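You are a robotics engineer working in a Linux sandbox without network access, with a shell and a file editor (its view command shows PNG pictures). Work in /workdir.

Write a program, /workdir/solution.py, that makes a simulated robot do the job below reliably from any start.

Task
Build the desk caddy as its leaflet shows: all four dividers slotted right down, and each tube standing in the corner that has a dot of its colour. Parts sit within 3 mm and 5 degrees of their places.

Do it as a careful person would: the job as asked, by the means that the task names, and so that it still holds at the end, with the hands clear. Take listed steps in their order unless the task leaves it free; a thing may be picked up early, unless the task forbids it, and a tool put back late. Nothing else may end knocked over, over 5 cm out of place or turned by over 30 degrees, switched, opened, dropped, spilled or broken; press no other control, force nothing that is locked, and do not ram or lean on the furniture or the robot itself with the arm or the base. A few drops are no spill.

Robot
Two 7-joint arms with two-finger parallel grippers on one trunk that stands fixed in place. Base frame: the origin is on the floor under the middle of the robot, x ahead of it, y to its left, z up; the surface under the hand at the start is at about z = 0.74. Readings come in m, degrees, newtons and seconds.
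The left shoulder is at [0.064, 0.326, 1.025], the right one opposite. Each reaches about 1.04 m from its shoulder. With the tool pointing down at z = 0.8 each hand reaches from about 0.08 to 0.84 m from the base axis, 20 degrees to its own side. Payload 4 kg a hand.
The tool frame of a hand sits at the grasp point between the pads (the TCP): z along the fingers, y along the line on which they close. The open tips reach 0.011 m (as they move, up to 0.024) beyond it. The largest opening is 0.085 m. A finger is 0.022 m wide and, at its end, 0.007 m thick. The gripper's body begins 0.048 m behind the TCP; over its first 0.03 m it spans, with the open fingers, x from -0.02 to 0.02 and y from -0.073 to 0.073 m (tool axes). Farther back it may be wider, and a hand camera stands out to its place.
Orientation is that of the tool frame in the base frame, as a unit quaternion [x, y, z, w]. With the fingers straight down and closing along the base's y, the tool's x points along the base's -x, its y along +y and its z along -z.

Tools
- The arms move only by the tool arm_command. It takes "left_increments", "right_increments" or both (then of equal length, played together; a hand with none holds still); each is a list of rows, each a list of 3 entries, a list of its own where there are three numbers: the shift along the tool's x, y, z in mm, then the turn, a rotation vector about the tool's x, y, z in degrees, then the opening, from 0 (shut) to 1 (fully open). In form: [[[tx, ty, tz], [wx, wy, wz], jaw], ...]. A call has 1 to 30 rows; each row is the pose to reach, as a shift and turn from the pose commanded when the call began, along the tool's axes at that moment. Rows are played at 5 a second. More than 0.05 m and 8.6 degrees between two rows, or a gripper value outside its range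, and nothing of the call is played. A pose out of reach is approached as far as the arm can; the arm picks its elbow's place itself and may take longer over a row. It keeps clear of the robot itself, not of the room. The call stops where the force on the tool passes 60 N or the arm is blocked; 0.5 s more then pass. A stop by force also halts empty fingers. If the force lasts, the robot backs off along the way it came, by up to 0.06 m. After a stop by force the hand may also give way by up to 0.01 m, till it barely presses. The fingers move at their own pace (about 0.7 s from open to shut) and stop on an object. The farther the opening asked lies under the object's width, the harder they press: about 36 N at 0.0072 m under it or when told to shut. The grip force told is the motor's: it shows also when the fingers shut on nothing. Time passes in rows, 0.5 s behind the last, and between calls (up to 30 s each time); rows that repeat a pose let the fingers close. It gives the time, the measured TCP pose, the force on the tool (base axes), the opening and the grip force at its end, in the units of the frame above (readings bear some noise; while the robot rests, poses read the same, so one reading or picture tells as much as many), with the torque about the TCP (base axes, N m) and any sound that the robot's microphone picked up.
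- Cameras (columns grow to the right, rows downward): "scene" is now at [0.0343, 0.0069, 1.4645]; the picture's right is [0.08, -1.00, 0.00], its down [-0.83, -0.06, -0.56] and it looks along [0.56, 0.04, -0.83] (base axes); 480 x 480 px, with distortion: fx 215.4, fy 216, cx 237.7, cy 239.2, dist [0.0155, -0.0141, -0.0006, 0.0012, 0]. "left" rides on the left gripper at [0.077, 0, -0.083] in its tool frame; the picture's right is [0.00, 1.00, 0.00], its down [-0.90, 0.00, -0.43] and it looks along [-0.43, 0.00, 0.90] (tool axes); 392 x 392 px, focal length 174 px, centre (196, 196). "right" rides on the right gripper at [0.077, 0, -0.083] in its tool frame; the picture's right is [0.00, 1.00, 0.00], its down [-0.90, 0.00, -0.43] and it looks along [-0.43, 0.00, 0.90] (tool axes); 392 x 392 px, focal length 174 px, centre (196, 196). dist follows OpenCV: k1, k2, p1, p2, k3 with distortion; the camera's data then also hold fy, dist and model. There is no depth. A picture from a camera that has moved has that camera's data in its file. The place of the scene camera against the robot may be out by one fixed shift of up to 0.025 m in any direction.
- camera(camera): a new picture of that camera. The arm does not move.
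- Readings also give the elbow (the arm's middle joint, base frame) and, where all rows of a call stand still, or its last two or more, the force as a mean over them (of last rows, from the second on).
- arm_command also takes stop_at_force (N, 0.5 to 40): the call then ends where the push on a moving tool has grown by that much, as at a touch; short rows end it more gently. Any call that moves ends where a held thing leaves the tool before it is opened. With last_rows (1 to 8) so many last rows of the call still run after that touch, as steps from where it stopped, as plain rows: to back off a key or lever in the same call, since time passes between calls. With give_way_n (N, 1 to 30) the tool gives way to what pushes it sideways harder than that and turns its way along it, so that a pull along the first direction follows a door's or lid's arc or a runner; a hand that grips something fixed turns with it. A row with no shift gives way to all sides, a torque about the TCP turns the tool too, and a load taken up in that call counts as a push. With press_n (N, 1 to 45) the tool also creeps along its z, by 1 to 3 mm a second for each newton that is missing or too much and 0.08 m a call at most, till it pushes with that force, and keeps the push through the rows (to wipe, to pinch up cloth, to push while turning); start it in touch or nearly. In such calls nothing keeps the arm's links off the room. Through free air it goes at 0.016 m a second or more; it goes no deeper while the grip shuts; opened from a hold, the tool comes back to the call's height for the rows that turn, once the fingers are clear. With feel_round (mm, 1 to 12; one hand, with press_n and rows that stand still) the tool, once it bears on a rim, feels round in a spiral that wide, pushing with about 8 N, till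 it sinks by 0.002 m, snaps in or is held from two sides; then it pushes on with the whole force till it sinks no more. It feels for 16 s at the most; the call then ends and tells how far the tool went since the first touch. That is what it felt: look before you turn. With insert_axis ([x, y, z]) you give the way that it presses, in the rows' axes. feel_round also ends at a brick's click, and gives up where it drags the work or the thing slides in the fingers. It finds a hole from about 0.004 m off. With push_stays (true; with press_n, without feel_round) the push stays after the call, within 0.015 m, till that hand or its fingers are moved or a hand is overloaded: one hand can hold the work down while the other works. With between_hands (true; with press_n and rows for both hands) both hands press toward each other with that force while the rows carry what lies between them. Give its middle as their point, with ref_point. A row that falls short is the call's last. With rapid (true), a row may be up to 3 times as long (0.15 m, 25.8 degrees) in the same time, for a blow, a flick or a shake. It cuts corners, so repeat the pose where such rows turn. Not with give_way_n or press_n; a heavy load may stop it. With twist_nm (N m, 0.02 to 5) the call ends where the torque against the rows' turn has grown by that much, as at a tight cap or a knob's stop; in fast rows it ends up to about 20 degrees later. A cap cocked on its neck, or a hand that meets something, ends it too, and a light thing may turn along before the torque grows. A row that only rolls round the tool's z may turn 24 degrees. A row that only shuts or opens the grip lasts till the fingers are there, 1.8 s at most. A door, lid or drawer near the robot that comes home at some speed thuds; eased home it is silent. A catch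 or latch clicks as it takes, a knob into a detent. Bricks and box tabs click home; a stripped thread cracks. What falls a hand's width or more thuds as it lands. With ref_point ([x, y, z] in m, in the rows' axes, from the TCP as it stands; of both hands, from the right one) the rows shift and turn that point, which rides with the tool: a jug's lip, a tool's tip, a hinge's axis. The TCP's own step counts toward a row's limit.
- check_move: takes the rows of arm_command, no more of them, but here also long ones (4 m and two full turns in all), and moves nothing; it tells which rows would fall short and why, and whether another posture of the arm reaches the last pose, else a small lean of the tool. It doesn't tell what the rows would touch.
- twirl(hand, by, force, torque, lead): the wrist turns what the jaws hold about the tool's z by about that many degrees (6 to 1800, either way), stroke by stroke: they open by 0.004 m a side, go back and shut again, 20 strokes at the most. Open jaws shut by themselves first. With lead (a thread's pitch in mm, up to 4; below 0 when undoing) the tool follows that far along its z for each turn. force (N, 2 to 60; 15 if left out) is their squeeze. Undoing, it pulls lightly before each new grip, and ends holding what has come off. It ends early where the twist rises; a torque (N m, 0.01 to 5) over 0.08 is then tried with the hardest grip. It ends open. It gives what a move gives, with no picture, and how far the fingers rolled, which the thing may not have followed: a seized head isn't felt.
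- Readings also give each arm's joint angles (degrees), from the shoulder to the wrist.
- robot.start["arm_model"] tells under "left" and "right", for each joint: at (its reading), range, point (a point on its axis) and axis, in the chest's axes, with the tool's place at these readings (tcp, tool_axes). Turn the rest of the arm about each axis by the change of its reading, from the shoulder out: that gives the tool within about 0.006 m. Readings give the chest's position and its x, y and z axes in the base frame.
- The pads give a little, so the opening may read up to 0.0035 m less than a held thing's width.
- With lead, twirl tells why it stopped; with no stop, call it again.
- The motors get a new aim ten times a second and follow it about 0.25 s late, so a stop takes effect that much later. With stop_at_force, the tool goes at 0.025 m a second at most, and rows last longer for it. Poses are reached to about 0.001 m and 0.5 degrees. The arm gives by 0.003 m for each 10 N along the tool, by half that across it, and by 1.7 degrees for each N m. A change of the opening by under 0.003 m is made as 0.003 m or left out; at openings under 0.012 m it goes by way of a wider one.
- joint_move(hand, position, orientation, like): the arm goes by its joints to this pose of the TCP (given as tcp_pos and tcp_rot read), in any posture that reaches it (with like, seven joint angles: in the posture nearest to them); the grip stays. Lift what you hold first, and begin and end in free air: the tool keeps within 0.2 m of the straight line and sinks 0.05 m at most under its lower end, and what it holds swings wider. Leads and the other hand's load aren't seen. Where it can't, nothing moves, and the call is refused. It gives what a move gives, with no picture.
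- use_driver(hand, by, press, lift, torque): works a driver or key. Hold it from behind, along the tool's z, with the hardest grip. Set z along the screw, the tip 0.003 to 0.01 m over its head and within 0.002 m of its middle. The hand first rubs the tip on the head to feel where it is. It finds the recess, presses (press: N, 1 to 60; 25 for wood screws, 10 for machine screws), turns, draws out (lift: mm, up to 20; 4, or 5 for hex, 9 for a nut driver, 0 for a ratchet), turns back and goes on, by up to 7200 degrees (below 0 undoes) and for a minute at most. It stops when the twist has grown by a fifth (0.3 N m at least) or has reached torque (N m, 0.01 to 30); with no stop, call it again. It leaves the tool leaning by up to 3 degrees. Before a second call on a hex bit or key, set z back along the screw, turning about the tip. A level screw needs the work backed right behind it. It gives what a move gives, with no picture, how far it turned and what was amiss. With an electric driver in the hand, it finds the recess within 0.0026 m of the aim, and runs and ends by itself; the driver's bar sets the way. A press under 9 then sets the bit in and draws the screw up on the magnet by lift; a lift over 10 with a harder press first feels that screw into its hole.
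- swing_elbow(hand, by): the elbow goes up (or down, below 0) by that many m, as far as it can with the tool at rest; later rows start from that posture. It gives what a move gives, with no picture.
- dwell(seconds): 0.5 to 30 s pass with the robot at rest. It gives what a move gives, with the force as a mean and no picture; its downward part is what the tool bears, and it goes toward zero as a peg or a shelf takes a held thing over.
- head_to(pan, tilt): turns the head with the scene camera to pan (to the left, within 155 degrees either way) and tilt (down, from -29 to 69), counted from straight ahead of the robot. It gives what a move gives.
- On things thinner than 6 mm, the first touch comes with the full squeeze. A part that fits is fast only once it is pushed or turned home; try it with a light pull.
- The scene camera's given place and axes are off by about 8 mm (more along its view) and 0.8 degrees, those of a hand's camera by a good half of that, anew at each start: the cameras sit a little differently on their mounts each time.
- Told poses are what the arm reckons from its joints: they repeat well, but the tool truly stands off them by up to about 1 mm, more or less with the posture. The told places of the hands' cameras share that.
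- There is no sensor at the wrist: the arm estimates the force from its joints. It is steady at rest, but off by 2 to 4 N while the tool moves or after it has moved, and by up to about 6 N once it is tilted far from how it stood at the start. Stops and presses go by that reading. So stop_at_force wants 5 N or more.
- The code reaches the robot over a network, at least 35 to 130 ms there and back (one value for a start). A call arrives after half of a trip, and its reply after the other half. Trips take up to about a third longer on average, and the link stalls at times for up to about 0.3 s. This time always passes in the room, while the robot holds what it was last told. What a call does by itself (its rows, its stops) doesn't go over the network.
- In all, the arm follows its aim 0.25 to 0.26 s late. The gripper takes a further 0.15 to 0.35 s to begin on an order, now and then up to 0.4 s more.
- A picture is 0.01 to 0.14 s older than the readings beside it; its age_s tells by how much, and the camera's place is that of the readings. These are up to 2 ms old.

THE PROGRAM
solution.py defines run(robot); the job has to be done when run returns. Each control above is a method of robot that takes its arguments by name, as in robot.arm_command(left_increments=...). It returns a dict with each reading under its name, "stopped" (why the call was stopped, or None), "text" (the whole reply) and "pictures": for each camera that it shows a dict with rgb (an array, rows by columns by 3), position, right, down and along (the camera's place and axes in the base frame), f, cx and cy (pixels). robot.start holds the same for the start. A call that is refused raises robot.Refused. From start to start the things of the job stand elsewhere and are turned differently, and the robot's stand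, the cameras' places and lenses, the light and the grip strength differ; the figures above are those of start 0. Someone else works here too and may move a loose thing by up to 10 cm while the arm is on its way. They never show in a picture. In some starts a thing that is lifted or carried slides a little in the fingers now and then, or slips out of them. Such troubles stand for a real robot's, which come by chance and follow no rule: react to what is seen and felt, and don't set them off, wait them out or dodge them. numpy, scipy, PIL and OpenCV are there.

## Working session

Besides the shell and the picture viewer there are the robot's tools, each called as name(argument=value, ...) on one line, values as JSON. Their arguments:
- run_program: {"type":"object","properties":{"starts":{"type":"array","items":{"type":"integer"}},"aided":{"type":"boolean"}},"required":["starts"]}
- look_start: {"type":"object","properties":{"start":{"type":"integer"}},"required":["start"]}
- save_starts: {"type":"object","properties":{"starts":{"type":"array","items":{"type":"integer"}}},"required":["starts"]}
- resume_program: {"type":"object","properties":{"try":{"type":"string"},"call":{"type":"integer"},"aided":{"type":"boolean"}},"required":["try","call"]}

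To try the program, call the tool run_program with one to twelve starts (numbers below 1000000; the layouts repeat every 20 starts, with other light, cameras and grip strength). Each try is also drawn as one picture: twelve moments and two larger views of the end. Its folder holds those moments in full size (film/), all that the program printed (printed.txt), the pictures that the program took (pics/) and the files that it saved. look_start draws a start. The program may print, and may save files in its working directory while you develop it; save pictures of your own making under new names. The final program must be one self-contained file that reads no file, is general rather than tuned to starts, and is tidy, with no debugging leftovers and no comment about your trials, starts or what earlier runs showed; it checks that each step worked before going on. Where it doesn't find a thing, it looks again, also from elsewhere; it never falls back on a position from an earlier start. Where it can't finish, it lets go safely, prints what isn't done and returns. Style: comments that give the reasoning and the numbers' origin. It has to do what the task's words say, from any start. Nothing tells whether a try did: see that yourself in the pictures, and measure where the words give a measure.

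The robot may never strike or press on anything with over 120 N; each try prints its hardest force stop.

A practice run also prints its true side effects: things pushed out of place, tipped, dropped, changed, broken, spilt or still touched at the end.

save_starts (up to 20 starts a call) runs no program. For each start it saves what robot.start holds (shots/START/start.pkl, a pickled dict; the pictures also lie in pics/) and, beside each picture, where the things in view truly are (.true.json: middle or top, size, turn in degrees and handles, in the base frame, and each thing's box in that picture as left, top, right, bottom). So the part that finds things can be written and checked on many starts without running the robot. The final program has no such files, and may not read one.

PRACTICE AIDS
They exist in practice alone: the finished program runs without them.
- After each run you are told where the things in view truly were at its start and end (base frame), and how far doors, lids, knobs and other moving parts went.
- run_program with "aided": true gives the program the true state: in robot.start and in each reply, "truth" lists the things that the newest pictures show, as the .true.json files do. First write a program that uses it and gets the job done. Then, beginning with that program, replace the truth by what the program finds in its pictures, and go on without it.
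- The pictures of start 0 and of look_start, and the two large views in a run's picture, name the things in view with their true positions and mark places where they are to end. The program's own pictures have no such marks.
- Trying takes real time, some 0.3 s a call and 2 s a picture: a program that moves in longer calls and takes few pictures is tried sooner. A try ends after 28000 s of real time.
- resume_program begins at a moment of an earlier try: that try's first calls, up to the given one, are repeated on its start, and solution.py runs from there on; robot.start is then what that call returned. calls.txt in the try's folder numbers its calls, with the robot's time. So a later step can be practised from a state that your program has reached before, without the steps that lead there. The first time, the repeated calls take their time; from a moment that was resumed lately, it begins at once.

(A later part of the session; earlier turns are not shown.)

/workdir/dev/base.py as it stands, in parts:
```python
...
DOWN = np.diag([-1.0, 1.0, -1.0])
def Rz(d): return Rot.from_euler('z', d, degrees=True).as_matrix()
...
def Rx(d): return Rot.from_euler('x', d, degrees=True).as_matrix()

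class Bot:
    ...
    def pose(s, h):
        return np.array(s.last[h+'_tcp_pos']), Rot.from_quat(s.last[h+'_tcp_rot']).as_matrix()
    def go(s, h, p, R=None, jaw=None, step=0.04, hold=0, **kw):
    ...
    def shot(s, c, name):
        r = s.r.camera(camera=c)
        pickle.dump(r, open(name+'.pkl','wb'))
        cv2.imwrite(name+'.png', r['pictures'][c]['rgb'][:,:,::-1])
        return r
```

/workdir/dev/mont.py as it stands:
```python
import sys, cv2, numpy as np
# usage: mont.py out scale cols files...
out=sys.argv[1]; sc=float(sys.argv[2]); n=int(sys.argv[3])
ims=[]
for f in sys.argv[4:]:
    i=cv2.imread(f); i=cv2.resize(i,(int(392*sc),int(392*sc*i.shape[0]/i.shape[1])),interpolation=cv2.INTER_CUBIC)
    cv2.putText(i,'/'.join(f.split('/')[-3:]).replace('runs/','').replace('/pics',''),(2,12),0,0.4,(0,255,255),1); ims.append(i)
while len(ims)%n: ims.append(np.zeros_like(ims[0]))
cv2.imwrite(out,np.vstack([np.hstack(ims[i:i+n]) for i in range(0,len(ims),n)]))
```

View /tmp/a.png

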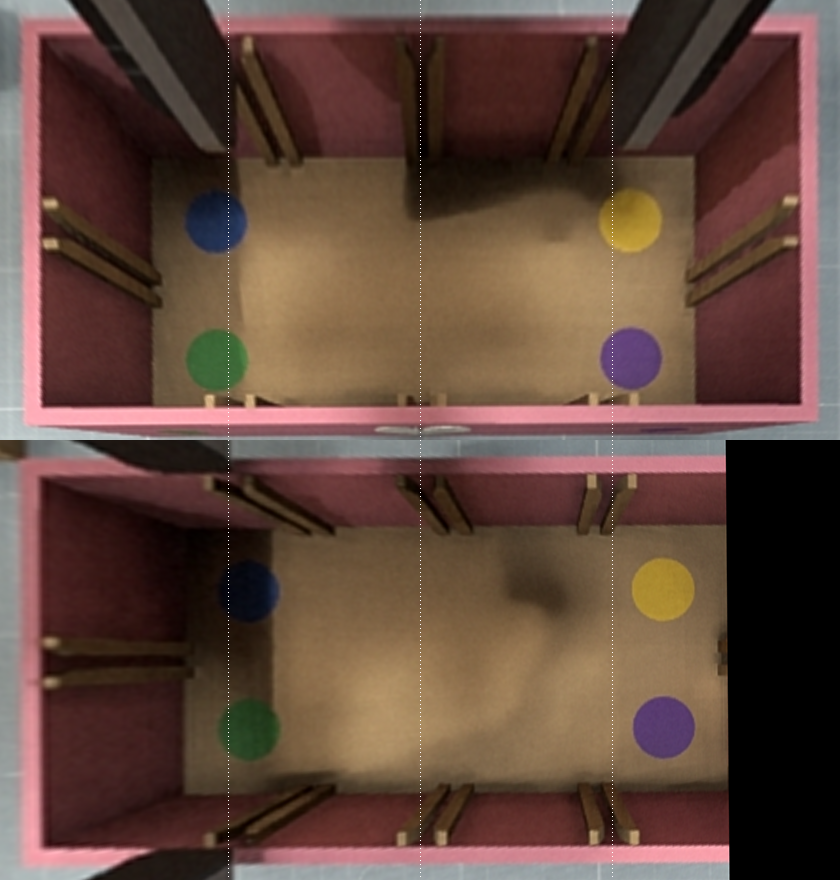

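```bash
cd /workdir; cat dev/base.py > solution.py; cat >> solution.py <<'EOF'
def run(robot):
    b = Bot(robot)
    T = {t['name']: t for t in robot.start['truth']}
    S = np.array(T['caddy shell']['centre'])
    def tr(r,names=('short','caddy shell')):
        print('   truth',[(t['name'][:6],t['centre'],t['yaw'],t['tilt']) for t in r['truth'] if t['name'].startswith(names)])
    def dw(h='left'):
        b.last=robot.dwell(seconds=0.5); print('   dwell',b.last[h+'_tcp_pos'],b.last[h+'_tcp_rot'],b.last[h+'_ft_force'],b.last[h+'_grip_width'],b.last[h+'_grasp_force'],b.last[h+'_joint angles'])
    def inc(d,h='left'):
        b.last=robot.arm_command(**{h+'_increments':[[d,[0,0,0],b.jaw[h]]]}); print('   inc',d,b.last[h+'_tcp_pos'])
    D=np.array([0.402,0.204,0.79])
    b.go('left',[D[0],D[1],0.93],Rz(90)@DOWN,jaw=0.25); dw(); dw()
    for k in range(4): inc([0.25,0,0])
    for k in range(4): inc([-0.25,0,0])
    for k in range(3): inc([0,0.25,0])
    dw()
    b.go('left',[D[0],D[1],0.83],Rz(90)@DOWN); dw()
    b.go('left',[D[0],D[1],0.795],Rz(90)@DOWN,step=0.01); dw()
    b.shot('left','a0')
    b.go('left',[D[0],D[1],0.795],Rz(90)@DOWN,jaw=0); dw()
    r=b.shot('left','a1'); tr(r)
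    r=b.go('left',[D[0],D[1],0.85],Rz(90)@DOWN,step=0.01); tr(r); dw()
    r=b.shot('left','a2'); tr(r)
    b.go('left',[D[0],D[1],0.87],Rz(90)@DOWN)
    b.go('left',[S[0],S[1]+0.0484,0.87],DOWN); dw()
    b.go('right',[0.45,-0.3,1.0],Rz(90)@DOWN)
    b.go('right',[S[0],S[1]-0.09,0.88],Rx(30)@Rz(90)@DOWN); dw('right')
    r=b.shot('right','a3'); tr(r)
    b.go('left',[S[0]+0.001,S[1]+0.0494,0.83],DOWN); dw()
    b.go('left',[S[0]+0.001,S[1]+0.0494,0.83],DOWN); dw()
    r=b.shot('left','a4'); tr(r)
    r=b.shot('right','a5'); tr(r)
    r=b.go('left',[S[0]+0.001,S[1]+0.0494,0.797],DOWN,step=0.002,stop_at_force=8); print(r['text'][:400]); dw()
    r=b.shot('left','a6'); tr(r)
    p,_=b.pose('left')
    b.go('left',p+[0.002,0,0],DOWN); dw()
    b.go('left',p+[0.004,0,0],DOWN); dw()
    r=b.shot('left','a7'); tr(r)
    b.go('left',p,DOWN); dw()
    b.go('left',p,DOWN,jaw=0.2); dw()
    b.go('left',p+[0,0,0.06],DOWN); 
    r=b.shot('left','a8'); tr(r)
EOF
```

```text
(no output)
```

run_program(starts=[4], aided=true)

```text
start 4: the program ran to its end; ended at 51 s after 53 calls; force stops 0; side effects: none; picture: runs/004_start4/film.png
truly, at the start (base frame, m): short divider middle [0.462, 0.204, 0.769], turned -90.0 degrees; short divider middle [0.402, 0.204, 0.769], turned -90.0 degrees; short divider middle [0.342, 0.204, 0.769], turned -90.0 degrees; long handle divider middle [0.535, 0.204, 0.805], turned -90.0 degrees; blue paper tube middle [0.52, -0.23, 0.804], turned -105.0 degrees; yellow paper tube middle [0.555, -0.377, 0.804], turned -152.0 degrees; green paper tube middle [0.405, -0.428, 0.789], turned -21.0 degrees; purple paper tube middle [0.415, -0.273, 0.789], turned 60.0 degrees; caddy shell middle [0.452, -0.056, 0.772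], turned -90.0 degrees; desk caddy project board middle [0.412, -0.056, 0.752], turned -90.0 degrees; desk caddy leaflet middle [0.727, -0.118, 0.873], turned -92.0 degrees; cardboard base middle [0.57, 0.44, 0.745], turned 76.0 degrees
truly, at the end (base frame, m): short divider middle [0.462, 0.204, 0.769], turned -90.0 degrees; short divider middle [0.456, -0.007, 0.773], turned -180.0 degrees; short divider middle [0.342, 0.204, 0.769], turned -90.0 degrees; long handle divider middle [0.535, 0.204, 0.805], turned -90.0 degrees; blue paper tube middle [0.52, -0.23, 0.804], turned -105.0 degrees; yellow paper tube middle [0.555, -0.377, 0.804], turned -152.0 degrees; green paper tube middle [0.405, -0.428, 0.789], turned -21.0 degrees; purple paper tube middle [0.415, -0.273, 0.789], turned 60.0 degrees; caddy shell middle [0.457, -0.055, 0.772], turned -90.0 degrees; desk caddy project board middle [0.412, -0.056, 0.752], turned -90.0 degrees; desk caddy leaflet middle [0.727, -0.118, 0.873], turned -92.0 degrees
h [('short ', [0.462, 0.204, 0.769], -90.0, 0), ('short ', [0.454, -0.007, 0.805], -180.0, 2), ('short ', [0.342, 0.204, 0.769], -90.0, 0), ('caddy ', [0.454, -0.056, 0.772], -90.0, 0)]
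left at [ 0.4535 -0.0071  0.7999] err [ 0.5 -0.5  2.9] [-0.23  0.11 -0.23] F [-1.5, 0.7, 7.0] w 0.0032 t 41.5
time: 41.5
left_tcp_pos: [0.4535, -0.0071, 0.7999]
left_tcp_rot: [0.002, 1.0, -0.002, -0.001]
left_ft_force: [-1.5, 0.7, 7.0]
left_ft_torque: [-0.07, 0.1, -0.06]
left_grip_width: 0.0032
left_grasp_force: 24.3
left_joint angles: [22.5, 48.4, -30.6, 89.3, 29.3, 50.4, 116.7]
left_elbow: [0.351, 0.2161, 1.3071]
right_tcp_pos: [0.45, -0.1893, 0.9197]
right_tcp_rot: [-0.653, 0.735, 0.127, 0.128]
right_f
   dwell [0.4536, -0.007, 0.7998] [0.002, 1.0, -0.002, -0.002] [-1.1, 0.5, 6.3] 0.0032 25.0 [22.4, 48.5, -30.7, 89.2, 29.3, 50.5, 116.7]
   truth [('short ', [0.462, 0.204, 0.769], -90.0, 0), ('short ', [0.455, -0.008, 0.775], 180.0, 2), ('short ', [0.342, 0.204, 0.769], -90.0, 0), ('caddy ', [0.455, -0.056, 0.772], -90.0, 0)]
left at [ 0.4536 -0.0072  0.7997] err [-2.  -0.2 -0.1] [ 0.11  0.11 -0.34] F [-2.8, 0.8, 6.0] w 0.0032 t 43.3
   dwell [0.4538, -0.0071, 0.7996] [0.003, 1.0, 0.001, -0.001] [-2.5, 1.0, 6.1] 0.0032 24.8 [22.7, 48.5, -30.5, 89.0, 29.4, 50.8, 116.6]
left at [ 0.4567 -0.0071  0.799 ] err [-0.9 -0.1 -0.8] [0.   0.23 0.11] F [-4.9, -0.6, 6.2] w 0.0032 t 45.1
   dwell [0.4569, -0.0071, 0.7989] [-0.001, 1.0, 0.0, -0.002] [-4.0, -0.4, 5.7] 0.0032 24.9 [22.5, 48.8, -30.5, 88.5, 29.3, 50.9, 116.7]
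   truth [('short ', [0.462, 0.204, 0.769], -90.0, 0), ('short ', [0.458, -0.008, 0.774], -180.0, 1), ('short ', [0.342, 0.204, 0.769], -90.0, 0), ('caddy ', [0.458, -0.056, 0.772], -90.0, 0)]
left at [ 0.4561 -0.0067  0.7993] err [ 2.5  0.3 -0.5] [ 0.23 -0.8   0.11] F [-0.5, -1.8, 3.7] w 0.0032 t 46.9
   dwell [0.456, -0.0066, 0.7992] [0.0, 1.0, 0.001, 0.006] [0.0, -0.7, 4.2] 0.0032 24.3 [23.0, 48.3, -30.0, 89.4, 29.9, 50.1, 115.8]
left at [ 0.4533 -0.0063  0.7984] err [-0.3  0.7 -1.4] [ 0.23 -0.23  0.  ] F [-0.5, -0.2, 0.1] w 0.0168 t 49.2
   dwell [0.4534, -0.0064, 0.7985] [0.0, 1.0, 0.001, 0.002] [-0.5, -0.1, 0.1] 0.0168 0.0 [22.9, 48.4, -30.3, 89.5, 29.6, 50.3, 116.0]
left at [ 0.4533 -0.0068  0.8604] err [-0.3  0.2  0.6] [0.   0.11 0.11] F [-0.8, 0.7, 0.2] w 0.0168 t 51.2
   truth [('short ', [0.462, 0.204, 0.769], -90.0, 0), ('short ', [0.456, -0.007, 0.773], -180.0, 0), ('short ', [0.342, 0.204, 0.769], -90.0, 0), ('caddy ', [0.457, -0.055, 0.772], -90.0, 0)]
```

```bash
cd /workdir/runs/004_start4; head -52 printed.txt | cut -c1-200 | sed "s/('short ', \[0.462, 0.204, 0.769\], -90.0, 0), //; s/('short ', \[0.342, 0.204, 0.769\], -90.0, 0), //"; python3 ../../dev/mont.py /tmp/a.png 1.3 3 a[0-8].png
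```

```text
left at [0.4016 0.2038 0.9298] err [-0.4 -0.2 -0.2] [ 0.16 -0.    0.  ] F [-1.7, -0.5, 0.0] w 0.0213 t 3.0
   dwell [0.4021, 0.2037, 0.93] [-0.706, 0.708, 0.001, 0.001] [-0.9, -0.4, 0.2] 0.0213 0.0 [10.6, 16.5, -12.1, 111.0, 4.5, 53.0, 65.2]
   dwell [0.4021, 0.2037, 0.93] [-0.706, 0.708, 0.001, 0.001] [-1.0, -0.4, 0.0] 0.0213 0.1 [10.6, 16.5, -12.1, 111.0, 4.5, 53.0, 65.2]
   inc [0.25, 0, 0] [0.4021, 0.2037, 0.93]
   inc [0.25, 0, 0] [0.4021, 0.2037, 0.93]
   inc [0.25, 0, 0] [0.4021, 0.2037, 0.93]
   inc [0.25, 0, 0] [0.402, 0.2025, 0.93]
   inc [-0.25, 0, 0] [0.402, 0.2026, 0.9298]
   inc [-0.25, 0, 0] [0.4019, 0.2037, 0.9299]
   inc [-0.25, 0, 0] [0.4019, 0.2036, 0.93]
   inc [-0.25, 0, 0] [0.4019, 0.2036, 0.9299]
   inc [0, 0.25, 0] [0.4019, 0.2036, 0.9299]
   inc [0, 0.25, 0] [0.4019, 0.2036, 0.9299]
   inc [0, 0.25, 0] [0.4014, 0.2037, 0.9301]
   dwell [0.4014, 0.2037, 0.9298] [-0.706, 0.708, 0.001, 0.001] [-0.1, 0.7, 0.9] 0.0213 0.1 [10.6, 16.4, -12.1, 111.1, 4.5, 53.0, 65.2]
left at [0.4025 0.2035 0.83  ] err [ 0.5 -0.5  0. ] [-0.24 -0.08  0.32] F [-1.5, 0.3, 0.5] w 0.0213 t 15.4
   dwell [0.4023, 0.2038, 0.8304] [0.709, -0.705, 0.002, 0.001] [-1.5, 0.3, 0.3] 0.0213 0.1 [12.1, 27.2, -10.4, 119.3, 8.1, 33.9, 61.7]
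left at [0.4015 0.2043 0.7947] err [-0.5  0.3 -0.3] [ 0.24 -0.08 -0.16] F [-1.3, -0.3, 1.5] w 0.0213 t 17.7
   dwell [0.4016, 0.2044, 0.795] [-0.707, 0.708, 0.0, 0.002] [-1.1, -0.2, 1.2] 0.0213 0.1 [13.9, 31.9, -8.6, 121.1, 10.3, 27.6, 59.9]
left at [0.4019 0.2036 0.7947] err [-0.1 -0.4 -0.3] [-0.08  0.08 -0.16] F [0.2, -1.1, 0.0] w 0.0032 t 20.1
   dwell [0.402, 0.2034, 0.7947] [-0.706, 0.708, 0.0, -0.001] [0.2, -0.8, 0.3] 0.0032 25.2 [13.4, 32.1, -9.0, 120.7, 10.0, 27.9, 60.3]
   truth [('short ', [0.402, 0.204, 0.77], -90.0, 0), ('caddy ', [0.452, -0.056, 0.772], -90.0, 0)]
left at [0.4026 0.2038 0.8501] err [ 0.6 -0.2  0.1] [-0.08  0.08 -0.16] F [-1.5, 0.7, 0.1] w 0.0032 t 22.9
   truth [('short ', [0.402, 0.205, 0.825], -90.0, 0), ('caddy ', [0.452, -0.056, 0.772], -90.0, 0)]
   dwell [0.4023, 0.204, 0.8496] [-0.706, 0.708, 0.0, -0.001] [-1.4, 1.2, 0.6] 0.0032 24.3 [11.1, 25.1, -11.7, 117.7, 7.8, 38.0, 62.3]
   truth [('short ', [0.402, 0.205, 0.824], -90.0, 0), ('caddy ', [0.452, -0.056, 0.772], -90.0, 0)]
left at [0.4016 0.2047 0.8708] err [-0.4  0.7  0.8] [-0.08  0.08  0.32] F [-1.7, 2.3, 0.1] w 0.0032 t 24.7
left at [ 0.4521 -0.0084  0.8687] err [ 0.1 -0.8 -1.3] [ 0.23 -0.34  0.  ] F [-2.0, -1.0, 1.1] w 0.0032 t 27.8
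   dwell [0.4525, -0.0085, 0.8692] [0.0, 1.0, 0.002, -0.001] [-1.7, -0.7, 1.5] 0.0032 24.7 [21.6, 42.8, -33.2, 85.3, 25.6, 59.7, 119.0]
right at [ 0.4542 -0.2929  1.0129] err [ 4.2  7.1 12.9] [  0.16  -0.16 -20.94] F [0.0, 1.1, -1.9] w 0.0851 t 31.4
right at [ 0.4501 -0.1893  0.9197] err [ -1.9 -43.3  39.7] [-9.17  1.64 -6.45] F [-0.3, 3.9, -1.1] w 0.0851 t 32.8
   dwell [0.4501, -0.1894, 0.9197] [-0.653, 0.735, 0.127, 0.128] [-0.1, 3.7, -1.1] 0.0851 0.1 [-22.3, 98.0, -138.6, 109.8, 80.4, 117.5, 175.1]
   truth [('short ', [0.453, -0.009, 0.844], -180.0, 0), ('caddy ', [0.452, -0.056, 0.772], -90.0, 0)]
left at [ 0.4528 -0.0067  0.8301] err [-0.2 -0.1  0.1] [0.23 0.   0.  ] F [-2.4, 0.7, 1.0] w 0.0032 t 34.6
   dwell [0.4528, -0.0067, 0.8303] [-0.001, 1.0, 0.002, 0.0] [-2.4, 0.8, 1.0] 0.0032 24.8 [22.2, 45.7, -31.7, 88.0, 27.7, 54.4, 117.4]
left at [ 0.453  -0.0066  0.8303] err [0.  0.  0.3] [-0.46  0.11  0.11] F [-1.6, 0.2, 1.4] w 0.0032 t 36.4
   dwell [0.453, -0.0066, 0.8302] [-0.001, 1.0, -0.003, -0.001] [-1.7, 0.2, 1.4] 0.0032 24.2 [21.7, 45.7, -31.9, 88.3, 27.6, 53.8, 117.7]
   truth [('short ', [0.454, -0.007, 0.805], -180.0, 2), ('caddy ', [0.454, -0.056, 0.772], -90.0, 0)]
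   truth [('short ', [0.454, -0.007, 0.805], -180.0, 2), ('caddy ', [0.454, -0.056, 0.772], -90.0, 0)]
left at [ 0.4535 -0.0071  0.7999] err [ 0.5 -0.5  2.9] [-0.23  0.11 -0.23] F [-1.5, 0.7, 7.0] w 0.0032 t 41.5
time: 41.5
left_tcp_pos: [0.4535, -0.0071, 0.7999]
left_tcp_rot: [0.002, 1.0, -0.002, -0.001]
left_ft_force: [-1.5, 0.7, 7.0]
left_ft_torque: [-0.07, 0.1, -0.06]
left_grip_width: 0.0032
left_grasp_force: 24.3
left_joint angles: [22.5, 48.4, -30.6, 89.3, 29.3, 50.4, 116.7]
left_elbow: [0.351, 0.2161, 1.3071]
right_tcp_pos: [0.45, -0.1893, 0.9197]
right_tcp_rot: [-0.653, 0.735, 0.127, 0.128]
right_f
```

View /tmp/a.png

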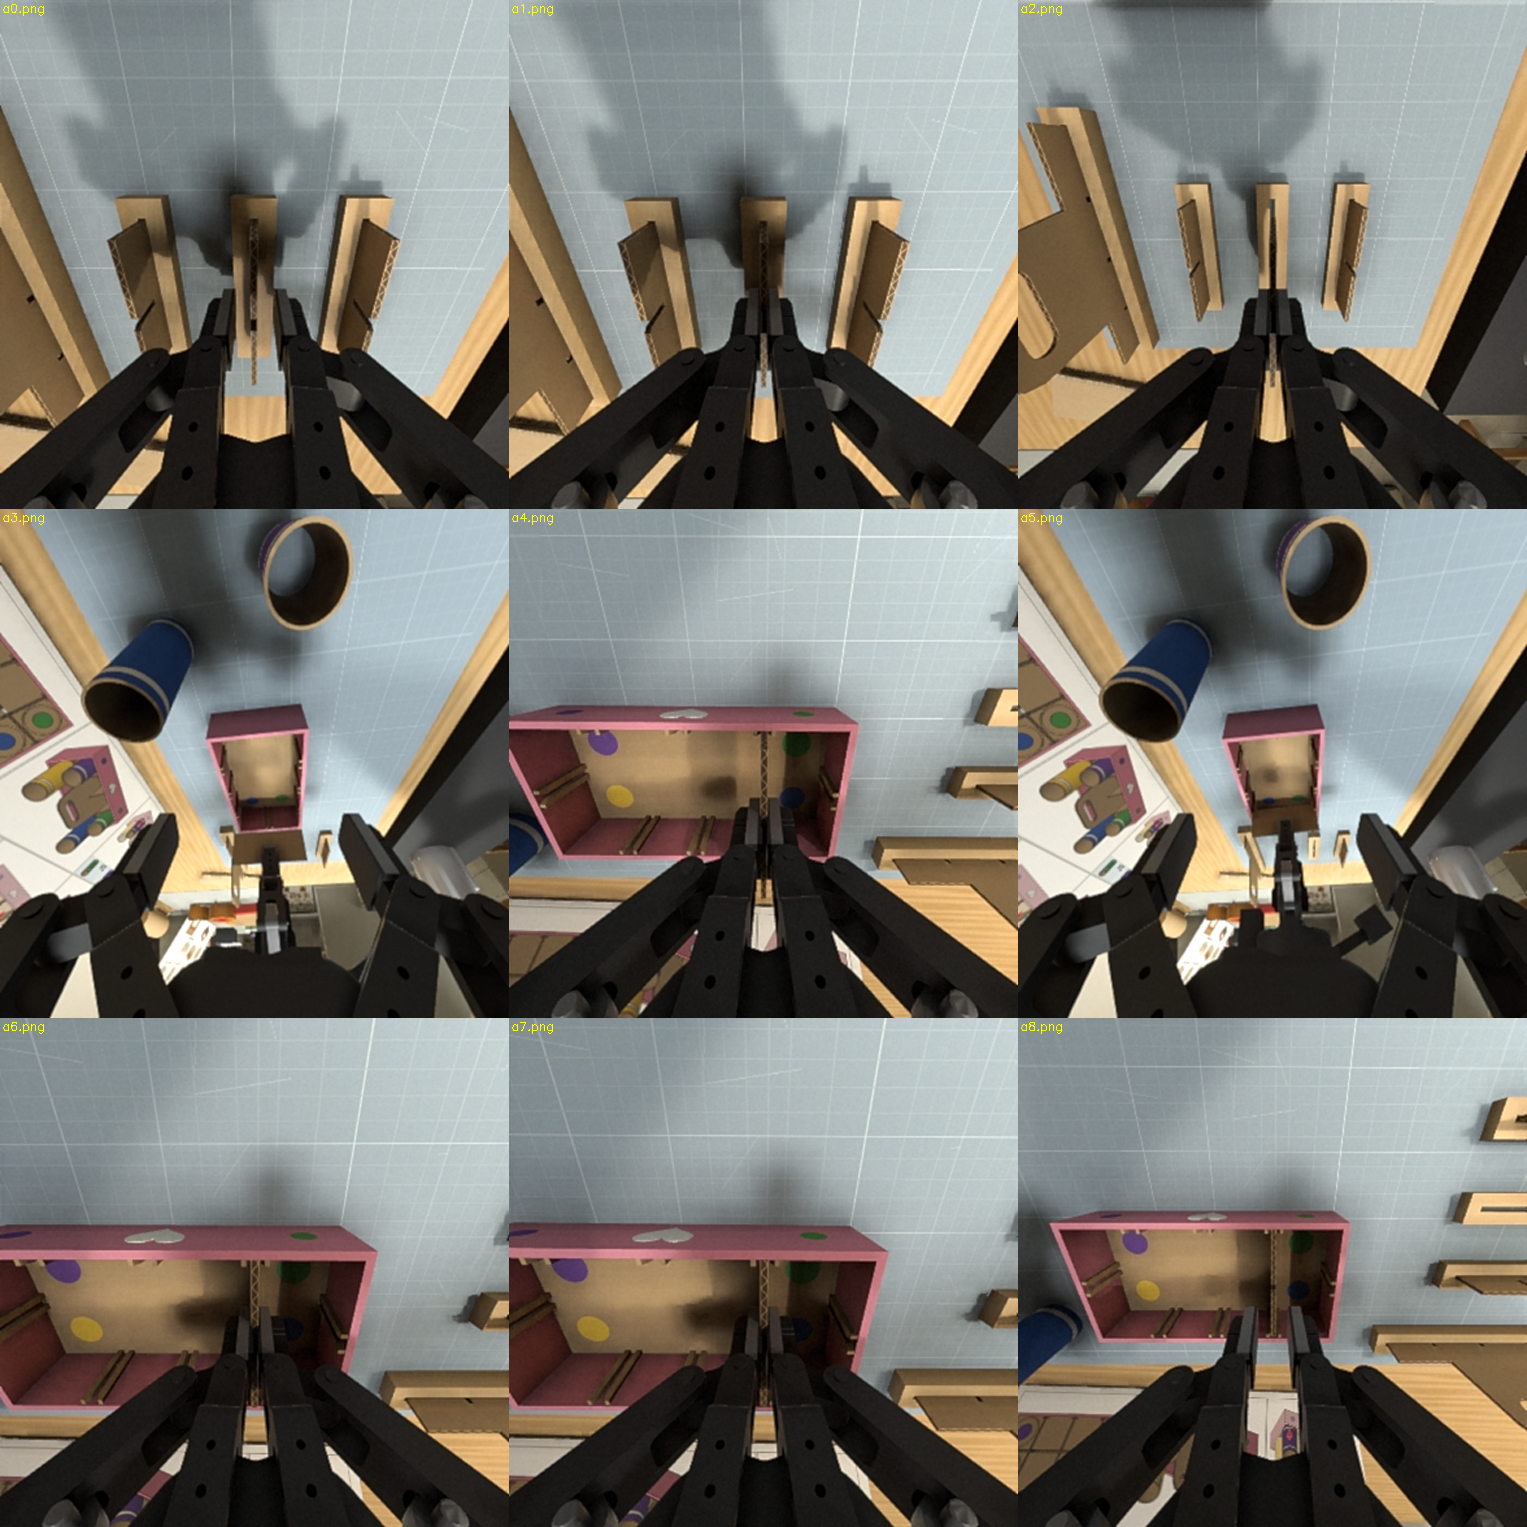

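```bash
cd /workdir; cat dev/base.py > solution.py; cat >> solution.py <<'EOF'
def run(robot):
    b = Bot(robot)
    T = {t['name']: t for t in robot.start['truth']}
    S = np.array(T['caddy shell']['centre'])
    def tr(r,names):
        print('   truth',[(t['name'][:6],t['centre'],t['yaw'],t['tilt']) for t in r['truth'] if t['name'].startswith(names)])
    def dw(h='left'):
        b.last=robot.dwell(seconds=0.5); print('   dwell',b.last[h+'_tcp_pos'],b.last[h+'_ft_force'],b.last[h+'_grip_width'],b.last[h+'_grasp_force'],b.last[h+'_joint angles'])
    def jm(h,p,R,like):
        b.last=robot.joint_move(hand=h,position=list(p),orientation=list(Rot.from_matrix(R).as_quat()),like=like); print('jm',b.last['time'],b.last[h+'_tcp_pos'],b.last[h+'_joint angles'],b.last['stopped'])
    jm('right',[0.42,-0.3,1.02],Rz(90)@DOWN,[0,20,0,90,0,70,-90])
    D=np.array([0.402,0.204,0.79])
    b.go('left',[D[0],D[1],0.93],Rz(90)@DOWN,jaw=0.25)
    b.go('left',[D[0],D[1],0.797],Rz(90)@DOWN)
    b.go('left',[D[0],D[1],0.797],Rz(90)@DOWN,jaw=0)
    b.go('left',[D[0],D[1],0.87],Rz(90)@DOWN,step=0.01)
    b.go('left',[0.36,0.03,0.87],DOWN)
    b.go('right',[0.36,-0.06,0.90],Rx(45)@Rz(90)@DOWN); dw('right')
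    r=b.shot('right','a0'); tr(r,'short')
    r=b.shot('left','a1')
    b.go('right',[0.36,-0.15,0.95],Rx(45)@Rz(90)@DOWN)
    b.go('left',[D[0],D[1],0.87],Rz(90)@DOWN)
    b.go('left',[D[0],D[1],0.845],Rz(90)@DOWN)
    b.go('left',[D[0],D[1],0.797],Rz(90)@DOWN,step=0.003,stop_at_force=8)
    b.go('left',b.pose('left')[0],Rz(90)@DOWN,jaw=0.25)
    b.go('left',[D[0],D[1],0.93],Rz(90)@DOWN)
    D=np.array([0.535,0.204,0.861])
    b.go('left',[D[0],D[1],0.93],Rz(90)@DOWN)
    b.go('left',[D[0],D[1],0.865],Rz(90)@DOWN)
    b.go('left',[D[0],D[1],0.865],Rz(90)@DOWN,jaw=0); dw()
    b.go('left',[D[0],D[1],0.95],Rz(90)@DOWN,step=0.01)
    r=b.shot('left','a2'); tr(r,'long')
    b.go('left',[0.40,0.04,0.95],DOWN)
    b.go('right',[0.40,-0.06,0.93],Rx(45)@Rz(90)@DOWN); dw('right')
    r=b.shot('right','a3'); tr(r,'long')
    b.go('left',[0.40,0.25,0.98],DOWN)
    b.go('right',[0.415,-0.273,0.93],Rz(90)@DOWN)
    r=b.shot('right','a4'); tr(r,'purple')
    b.go('right',[0.415,-0.273,0.828],Rz(90)@DOWN)
    r=b.shot('right','a5')
    for w in (0.046,0.042,0.039,0.036,0.033):
        b.go('right',[0.415,-0.273,0.828],Rz(90)@DOWN,jaw=w/0.085); dw('right')
    r=b.shot('right','a6'); tr(r,'purple')
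    b.go('right',[0.415,-0.273,0.92],Rz(90)@DOWN,step=0.01)
    b.go('right',[0.40,-0.1,0.92],Rz(90)@DOWN)
    r=b.shot('right','a7'); tr(r,'purple')
    b.go('right',[0.38,0.08,0.97],Rz(90)@DOWN)
    r=b.shot('right','a8'); tr(r,'purple')
EOF
```

```text
(no output)
```

run_program(starts=[4], aided=true)

```text
start 4: the program ran to its end; ended at 74 s after 47 calls; force stops 0; side effects: caddy handle is still touched; picture: runs/005_start4/film.png
truly, at the start (base frame, m): short divider middle [0.462, 0.204, 0.769], turned -90.0 degrees; short divider middle [0.402, 0.204, 0.769], turned -90.0 degrees; short divider middle [0.342, 0.204, 0.769], turned -90.0 degrees; long handle divider middle [0.535, 0.204, 0.805], turned -90.0 degrees; blue paper tube middle [0.52, -0.23, 0.804], turned -105.0 degrees; yellow paper tube middle [0.555, -0.377, 0.804], turned -152.0 degrees; green paper tube middle [0.405, -0.428, 0.789], turned -21.0 degrees; purple paper tube middle [0.415, -0.273, 0.789], turned 60.0 degrees; caddy shell middle [0.452, -0.056, 0.772], turned -90.0 degrees; desk caddy project board middle [0.412, -0.056, 0.752], turned -90.0 degrees; desk caddy leaflet middle [0.727, -0.118, 0.873], turned -92.0 degrees; cardboard base middle [0.57, 0.44, 0.745], turned 76.0 degrees
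truly, at the end (base frame, m): short divider middle [0.462, 0.204, 0.769], turned -90.0 degrees; short divider middle [0.402, 0.204, 0.769], turned -90.0 degrees; short divider middle [0.342, 0.204, 0.769], turned -90.0 degrees; long handle divider middle [0.402, 0.249, 0.92], turned -180.0 degrees; blue paper tube middle [0.52, -0.23, 0.804], turned -105.0 degrees; yellow paper tube middle [0.555, -0.377, 0.804], turned -152.0 degrees; green paper tube middle [0.405, -0.428, 0.789], turned -21.0 degrees; purple paper tube middle [0.377, -0.263, 0.77], turned 73.0 degrees; caddy shell middle [0.452, -0.056, 0.772], turned -90.0 degrees; desk caddy project board middle [0.412, -0.056, 0.752], turned -90.0 degrees; cardboard base middle [0.57, 0.44, 0.745], turned 76.0 degrees; desk caddy leaflet middle [0.727, -0.118, 0.873], turned -92.0 degrees
t [0.5345 0.2035 0.9513] err [-0.5 -0.5  1.3] [0.   0.16 0.  ] F [-1.0, -0.1, -0.1] w 0.0032 t 45.1
   truth [('long h', [0.535, 0.204, 0.891], -90.0, 0)]
left at [0.4    0.041  0.9488] err [ 0.   1.  -1.2] [ 0.11 -0.34  0.  ] F [-1.2, 0.1, 1.9] w 0.0032 t 48.1
right at [ 0.4003 -0.0593  0.9306] err [0.3 0.7 0.6] [0.05 0.21 0.35] F [-1.6, 3.4, -0.7] w 0.0851 t 49.2
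   dwell [0.4001, -0.06, 0.9308] [-1.5, 3.9, -0.6] 0.0851 0.1 [-19.8, 29.3, -37.8, 121.4, -51.1, 34.8, -59.7]
   truth [('long h', [0.401, 0.04, 0.889], -180.0, 0)]
left at [0.4002 0.25   0.98  ] err [0.2 0.  0. ] [0.   0.11 0.  ] F [-0.6, -0.6, 0.1] w 0.0032 t 52.1
right at [ 0.4149 -0.2733  0.9305] err [-0.1 -0.3  0.5] [-0.16 -0.16  0.16] F [-1.9, 1.3, 0.0] w 0.0851 t 54.6
   truth [('purple', [0.415, -0.273, 0.789], 60.0, 0)]
right at [ 0.4153 -0.2735  0.8285] err [ 0.3 -0.5  0.5] [-0.24  0.08  0.16] F [-2.9, 1.3, -0.8] w 0.0851 t 56.5
right at [ 0.4154 -0.2726  0.8277] err [ 0.4  0.4 -0.3] [ 0.32 -0.   -0.32] F [-2.4, 0.8, -0.7] w 0.0465 t 57.8
   dwell [0.4155, -0.2725, 0.8277] [-2.4, 0.9, -0.5] 0.0465 0.1 [1.8, 27.2, -9.2, 120.1, 7.0, 33.1, -106.2]
right at [ 0.4156 -0.2733  0.8276] err [ 0.6 -0.3 -0.4] [-0.16  0.   -0.32] F [-2.1, 1.5, -1.1] w 0.0423 t 60.1
   dwell [0.4155, -0.2733, 0.8276] [-2.1, 1.4, -1.1] 0.0423 0.0 [2.4, 27.2, -8.7, 120.1, 7.5, 33.3, -106.7]
right at [ 0.4147 -0.2733  0.8286] err [-0.3 -0.3  0.6] [-0.16  0.    0.16] F [-0.3, 1.6, 0.0] w 0.0392 t 62.4
   dwell [0.4147, -0.2733, 0.8286] [-0.6, 1.7, 0.1] 0.0392 0.0 [2.3, 27.0, -8.9, 120.1, 7.5, 33.4, -106.4]
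right at [ 0.4146 -0.2724  0.8273] err [-0.4  0.6 -0.7] [-0.08  0.08  0.16] F [0.2, 3.4, 1.1] w 0.0364 t 64.7
   dwell [0.4146, -0.2724, 0.8274] [0.3, 3.3, 1.4] 0.0364 0.0 [2.5, 27.2, -8.8, 120.1, 7.5, 33.3, -106.5]
right at [ 0.4147 -0.2734  0.8284] err [-0.3 -0.4  0.4] [0.41 0.08 0.16] F [-0.8, 1.6, -0.1] w 0.0333 t 66.9
   dwell [0.4146, -0.2734, 0.8284] [-0.7, 1.5, -0.2] 0.0333 0.0 [1.6, 27.0, -9.3, 120.3, 7.0, 33.2, -105.6]
   truth [('purple', [0.377, -0.263, 0.77], 73.0, 90)]
right at [ 0.4148 -0.2722  0.9205] err [-0.2  0.8  0.5] [-0.08 -0.24 -0.32] F [-1.5, 1.9, -0.6] w 0.0333 t 70.6
right at [ 0.399  -0.0994  0.9185] err [-1.   0.6 -1.5] [-0.49 -0.16  0.16] F [-1.4, 0.1, -0.9] w 0.0333 t 72.1
   truth [('purple', [0.377, -0.263, 0.77], 73.0, 90)]
right at [0.3812 0.0789 0.9715] err [ 1.2 -1.1  1.5] [0.24 0.08 0.  ] F [-1.1, -0.3, -0.7] w 0.0333 t 73.7
   truth [('purple', [0.377, -0.263, 0.77], 73.0, 90)]
```

```bash
cd /workdir/runs/005_start4; grep -v '^left at' printed.txt | cut -c1-170;  python3 ../../dev/mont.py /tmp/a.png 1.3 3 a[0-8].png
```

```text
jm 12.6 [0.42, -0.2995, 1.0198] [-5.2, 9.8, -11.7, 101.0, 2.2, 69.6, -97.1] None
right at [ 0.3599 -0.0605  0.9004] err [-0.1 -0.5  0.4] [-0.03 -0.19 -0.17] F [-1.2, 4.1, 0.5] w 0.0851 t 25.7
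   dwell [0.3603, -0.0605, 0.9006] [-0.9, 3.9, 0.4] 0.0851 0.1 [-22.8, 32.5, -43.5, 130.5, -61.7, 24.8, -46.6]
   truth [('short ', [0.462, 0.204, 0.769], -90.0, 0), ('short ', [0.361, 0.03, 0.841], -180.0, 0), ('short ', [0.342, 0.204, 0.769], -90.0, 0)]
right at [ 0.3604 -0.1494  0.9494] err [ 0.4  0.6 -0.6] [ 0.08 -0.27  0.24] F [0.5, 4.5, -0.3] w 0.0851 t 28.1
   dwell [0.535, 0.2039, 0.8645] [0.7, 1.6, 0.5] 0.0032 24.1 [8.9, 35.9, -9.2, 92.4, 6.7, 52.1, 69.6]
   truth [('long h', [0.535, 0.204, 0.891], -90.0, 0)]
right at [ 0.4003 -0.0593  0.9306] err [0.3 0.7 0.6] [0.05 0.21 0.35] F [-1.6, 3.4, -0.7] w 0.0851 t 49.2
   dwell [0.4001, -0.06, 0.9308] [-1.5, 3.9, -0.6] 0.0851 0.1 [-19.8, 29.3, -37.8, 121.4, -51.1, 34.8, -59.7]
   truth [('long h', [0.401, 0.04, 0.889], -180.0, 0)]
right at [ 0.4149 -0.2733  0.9305] err [-0.1 -0.3  0.5] [-0.16 -0.16  0.16] F [-1.9, 1.3, 0.0] w 0.0851 t 54.6
   truth [('purple', [0.415, -0.273, 0.789], 60.0, 0)]
right at [ 0.4153 -0.2735  0.8285] err [ 0.3 -0.5  0.5] [-0.24  0.08  0.16] F [-2.9, 1.3, -0.8] w 0.0851 t 56.5
right at [ 0.4154 -0.2726  0.8277] err [ 0.4  0.4 -0.3] [ 0.32 -0.   -0.32] F [-2.4, 0.8, -0.7] w 0.0465 t 57.8
   dwell [0.4155, -0.2725, 0.8277] [-2.4, 0.9, -0.5] 0.0465 0.1 [1.8, 27.2, -9.2, 120.1, 7.0, 33.1, -106.2]
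right at [ 0.4156 -0.2733  0.8276] err [ 0.6 -0.3 -0.4] [-0.16  0.   -0.32] F [-2.1, 1.5, -1.1] w 0.0423 t 60.1
   dwell [0.4155, -0.2733, 0.8276] [-2.1, 1.4, -1.1] 0.0423 0.0 [2.4, 27.2, -8.7, 120.1, 7.5, 33.3, -106.7]
right at [ 0.4147 -0.2733  0.8286] err [-0.3 -0.3  0.6] [-0.16  0.    0.16] F [-0.3, 1.6, 0.0] w 0.0392 t 62.4
   dwell [0.4147, -0.2733, 0.8286] [-0.6, 1.7, 0.1] 0.0392 0.0 [2.3, 27.0, -8.9, 120.1, 7.5, 33.4, -106.4]
right at [ 0.4146 -0.2724  0.8273] err [-0.4  0.6 -0.7] [-0.08  0.08  0.16] F [0.2, 3.4, 1.1] w 0.0364 t 64.7
   dwell [0.4146, -0.2724, 0.8274] [0.3, 3.3, 1.4] 0.0364 0.0 [2.5, 27.2, -8.8, 120.1, 7.5, 33.3, -106.5]
right at [ 0.4147 -0.2734  0.8284] err [-0.3 -0.4  0.4] [0.41 0.08 0.16] F [-0.8, 1.6, -0.1] w 0.0333 t 66.9
   dwell [0.4146, -0.2734, 0.8284] [-0.7, 1.5, -0.2] 0.0333 0.0 [1.6, 27.0, -9.3, 120.3, 7.0, 33.2, -105.6]
   truth [('purple', [0.377, -0.263, 0.77], 73.0, 90)]
right at [ 0.4148 -0.2722  0.9205] err [-0.2  0.8  0.5] [-0.08 -0.24 -0.32] F [-1.5, 1.9, -0.6] w 0.0333 t 70.6
right at [ 0.399  -0.0994  0.9185] err [-1.   0.6 -1.5] [-0.49 -0.16  0.16] F [-1.4, 0.1, -0.9] w 0.0333 t 72.1
   truth [('purple', [0.377, -0.263, 0.77], 73.0, 90)]
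right at [0.3812 0.0789 0.9715] err [ 1.2 -1.1  1.5] [0.24 0.08 0.  ] F [-1.1, -0.3, -0.7] w 0.0333 t 73.7
   truth [('purple', [0.377, -0.263, 0.77], 73.0, 90)]
```

View /tmp/a.png

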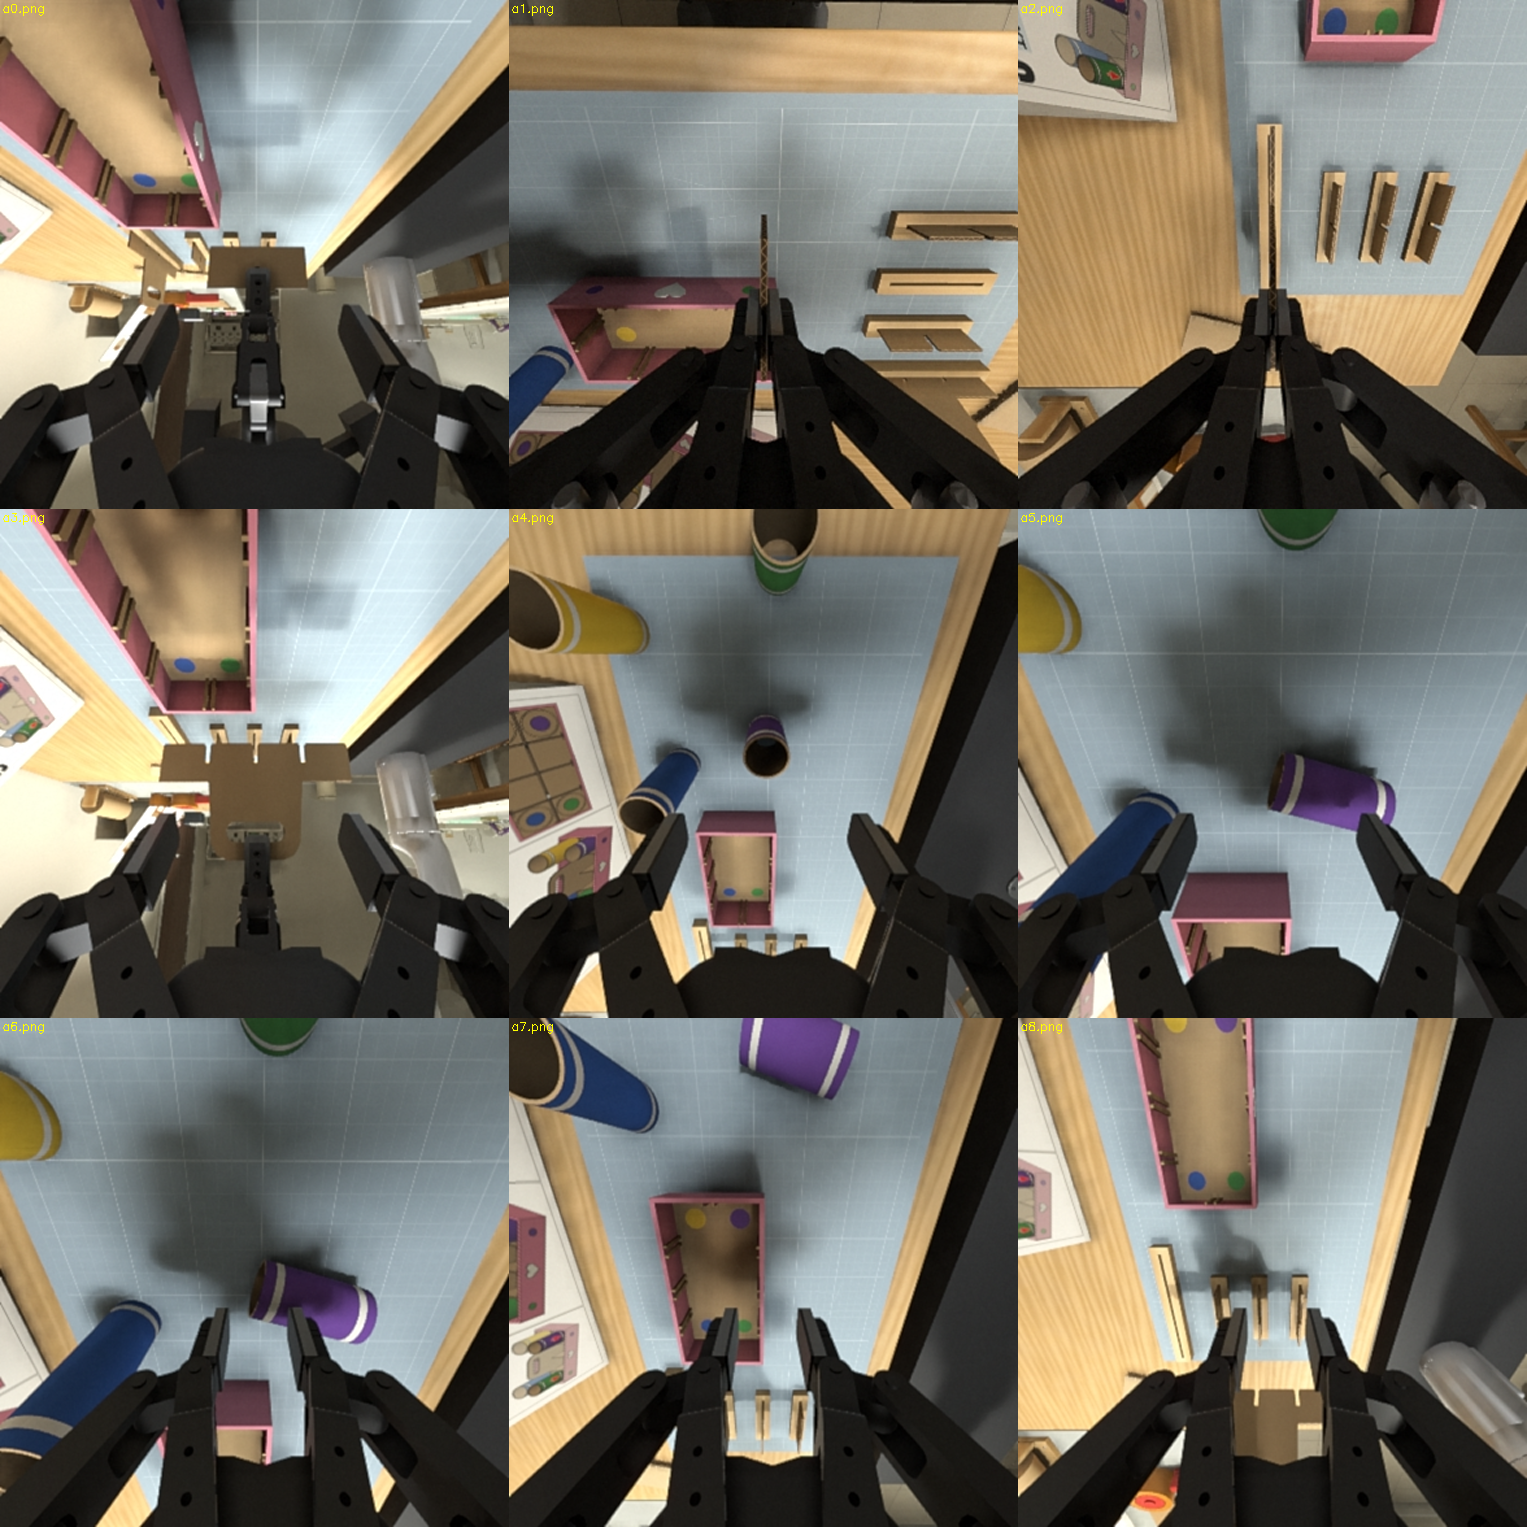

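```bash
cd /workdir/runs/005_start4; ls film; python3 - <<'EOF'
import cv2,numpy as np
def z(f,y0,y1,x0,x1,s): return cv2.resize(cv2.imread(f)[y0:y1,x0:x1],None,fx=s,fy=s,interpolation=cv2.INTER_CUBIC)
a=z('a0.png',175,245,150,250,7); b=z('a3.png',165,285,112,282,5); c=z('a1.png',150,330,166,226,4); d=z('a7.png',0,70,165,285,5); e=z('a2.png',85,320,166,226,3)
W=np.zeros((1000,1560,3),np.uint8)
W[:490,:700]=a; W[:600,700:1550]=b; W[500:850,:600]=d; 
W[610:850,610:1330]=np.rot90(c); W[820:1000,0:705]=np.rot90(e)
cv2.imwrite('/tmp/a.png',W)
EOF
```

```text
00_0s.png
01_13s.png
02_18s.png
03_23s.png
04_31s.png
05_37s.png
06_48s.png
07_55s.png
08_60s.png
09_66s.png
10_72s.png
11_74s.png
```

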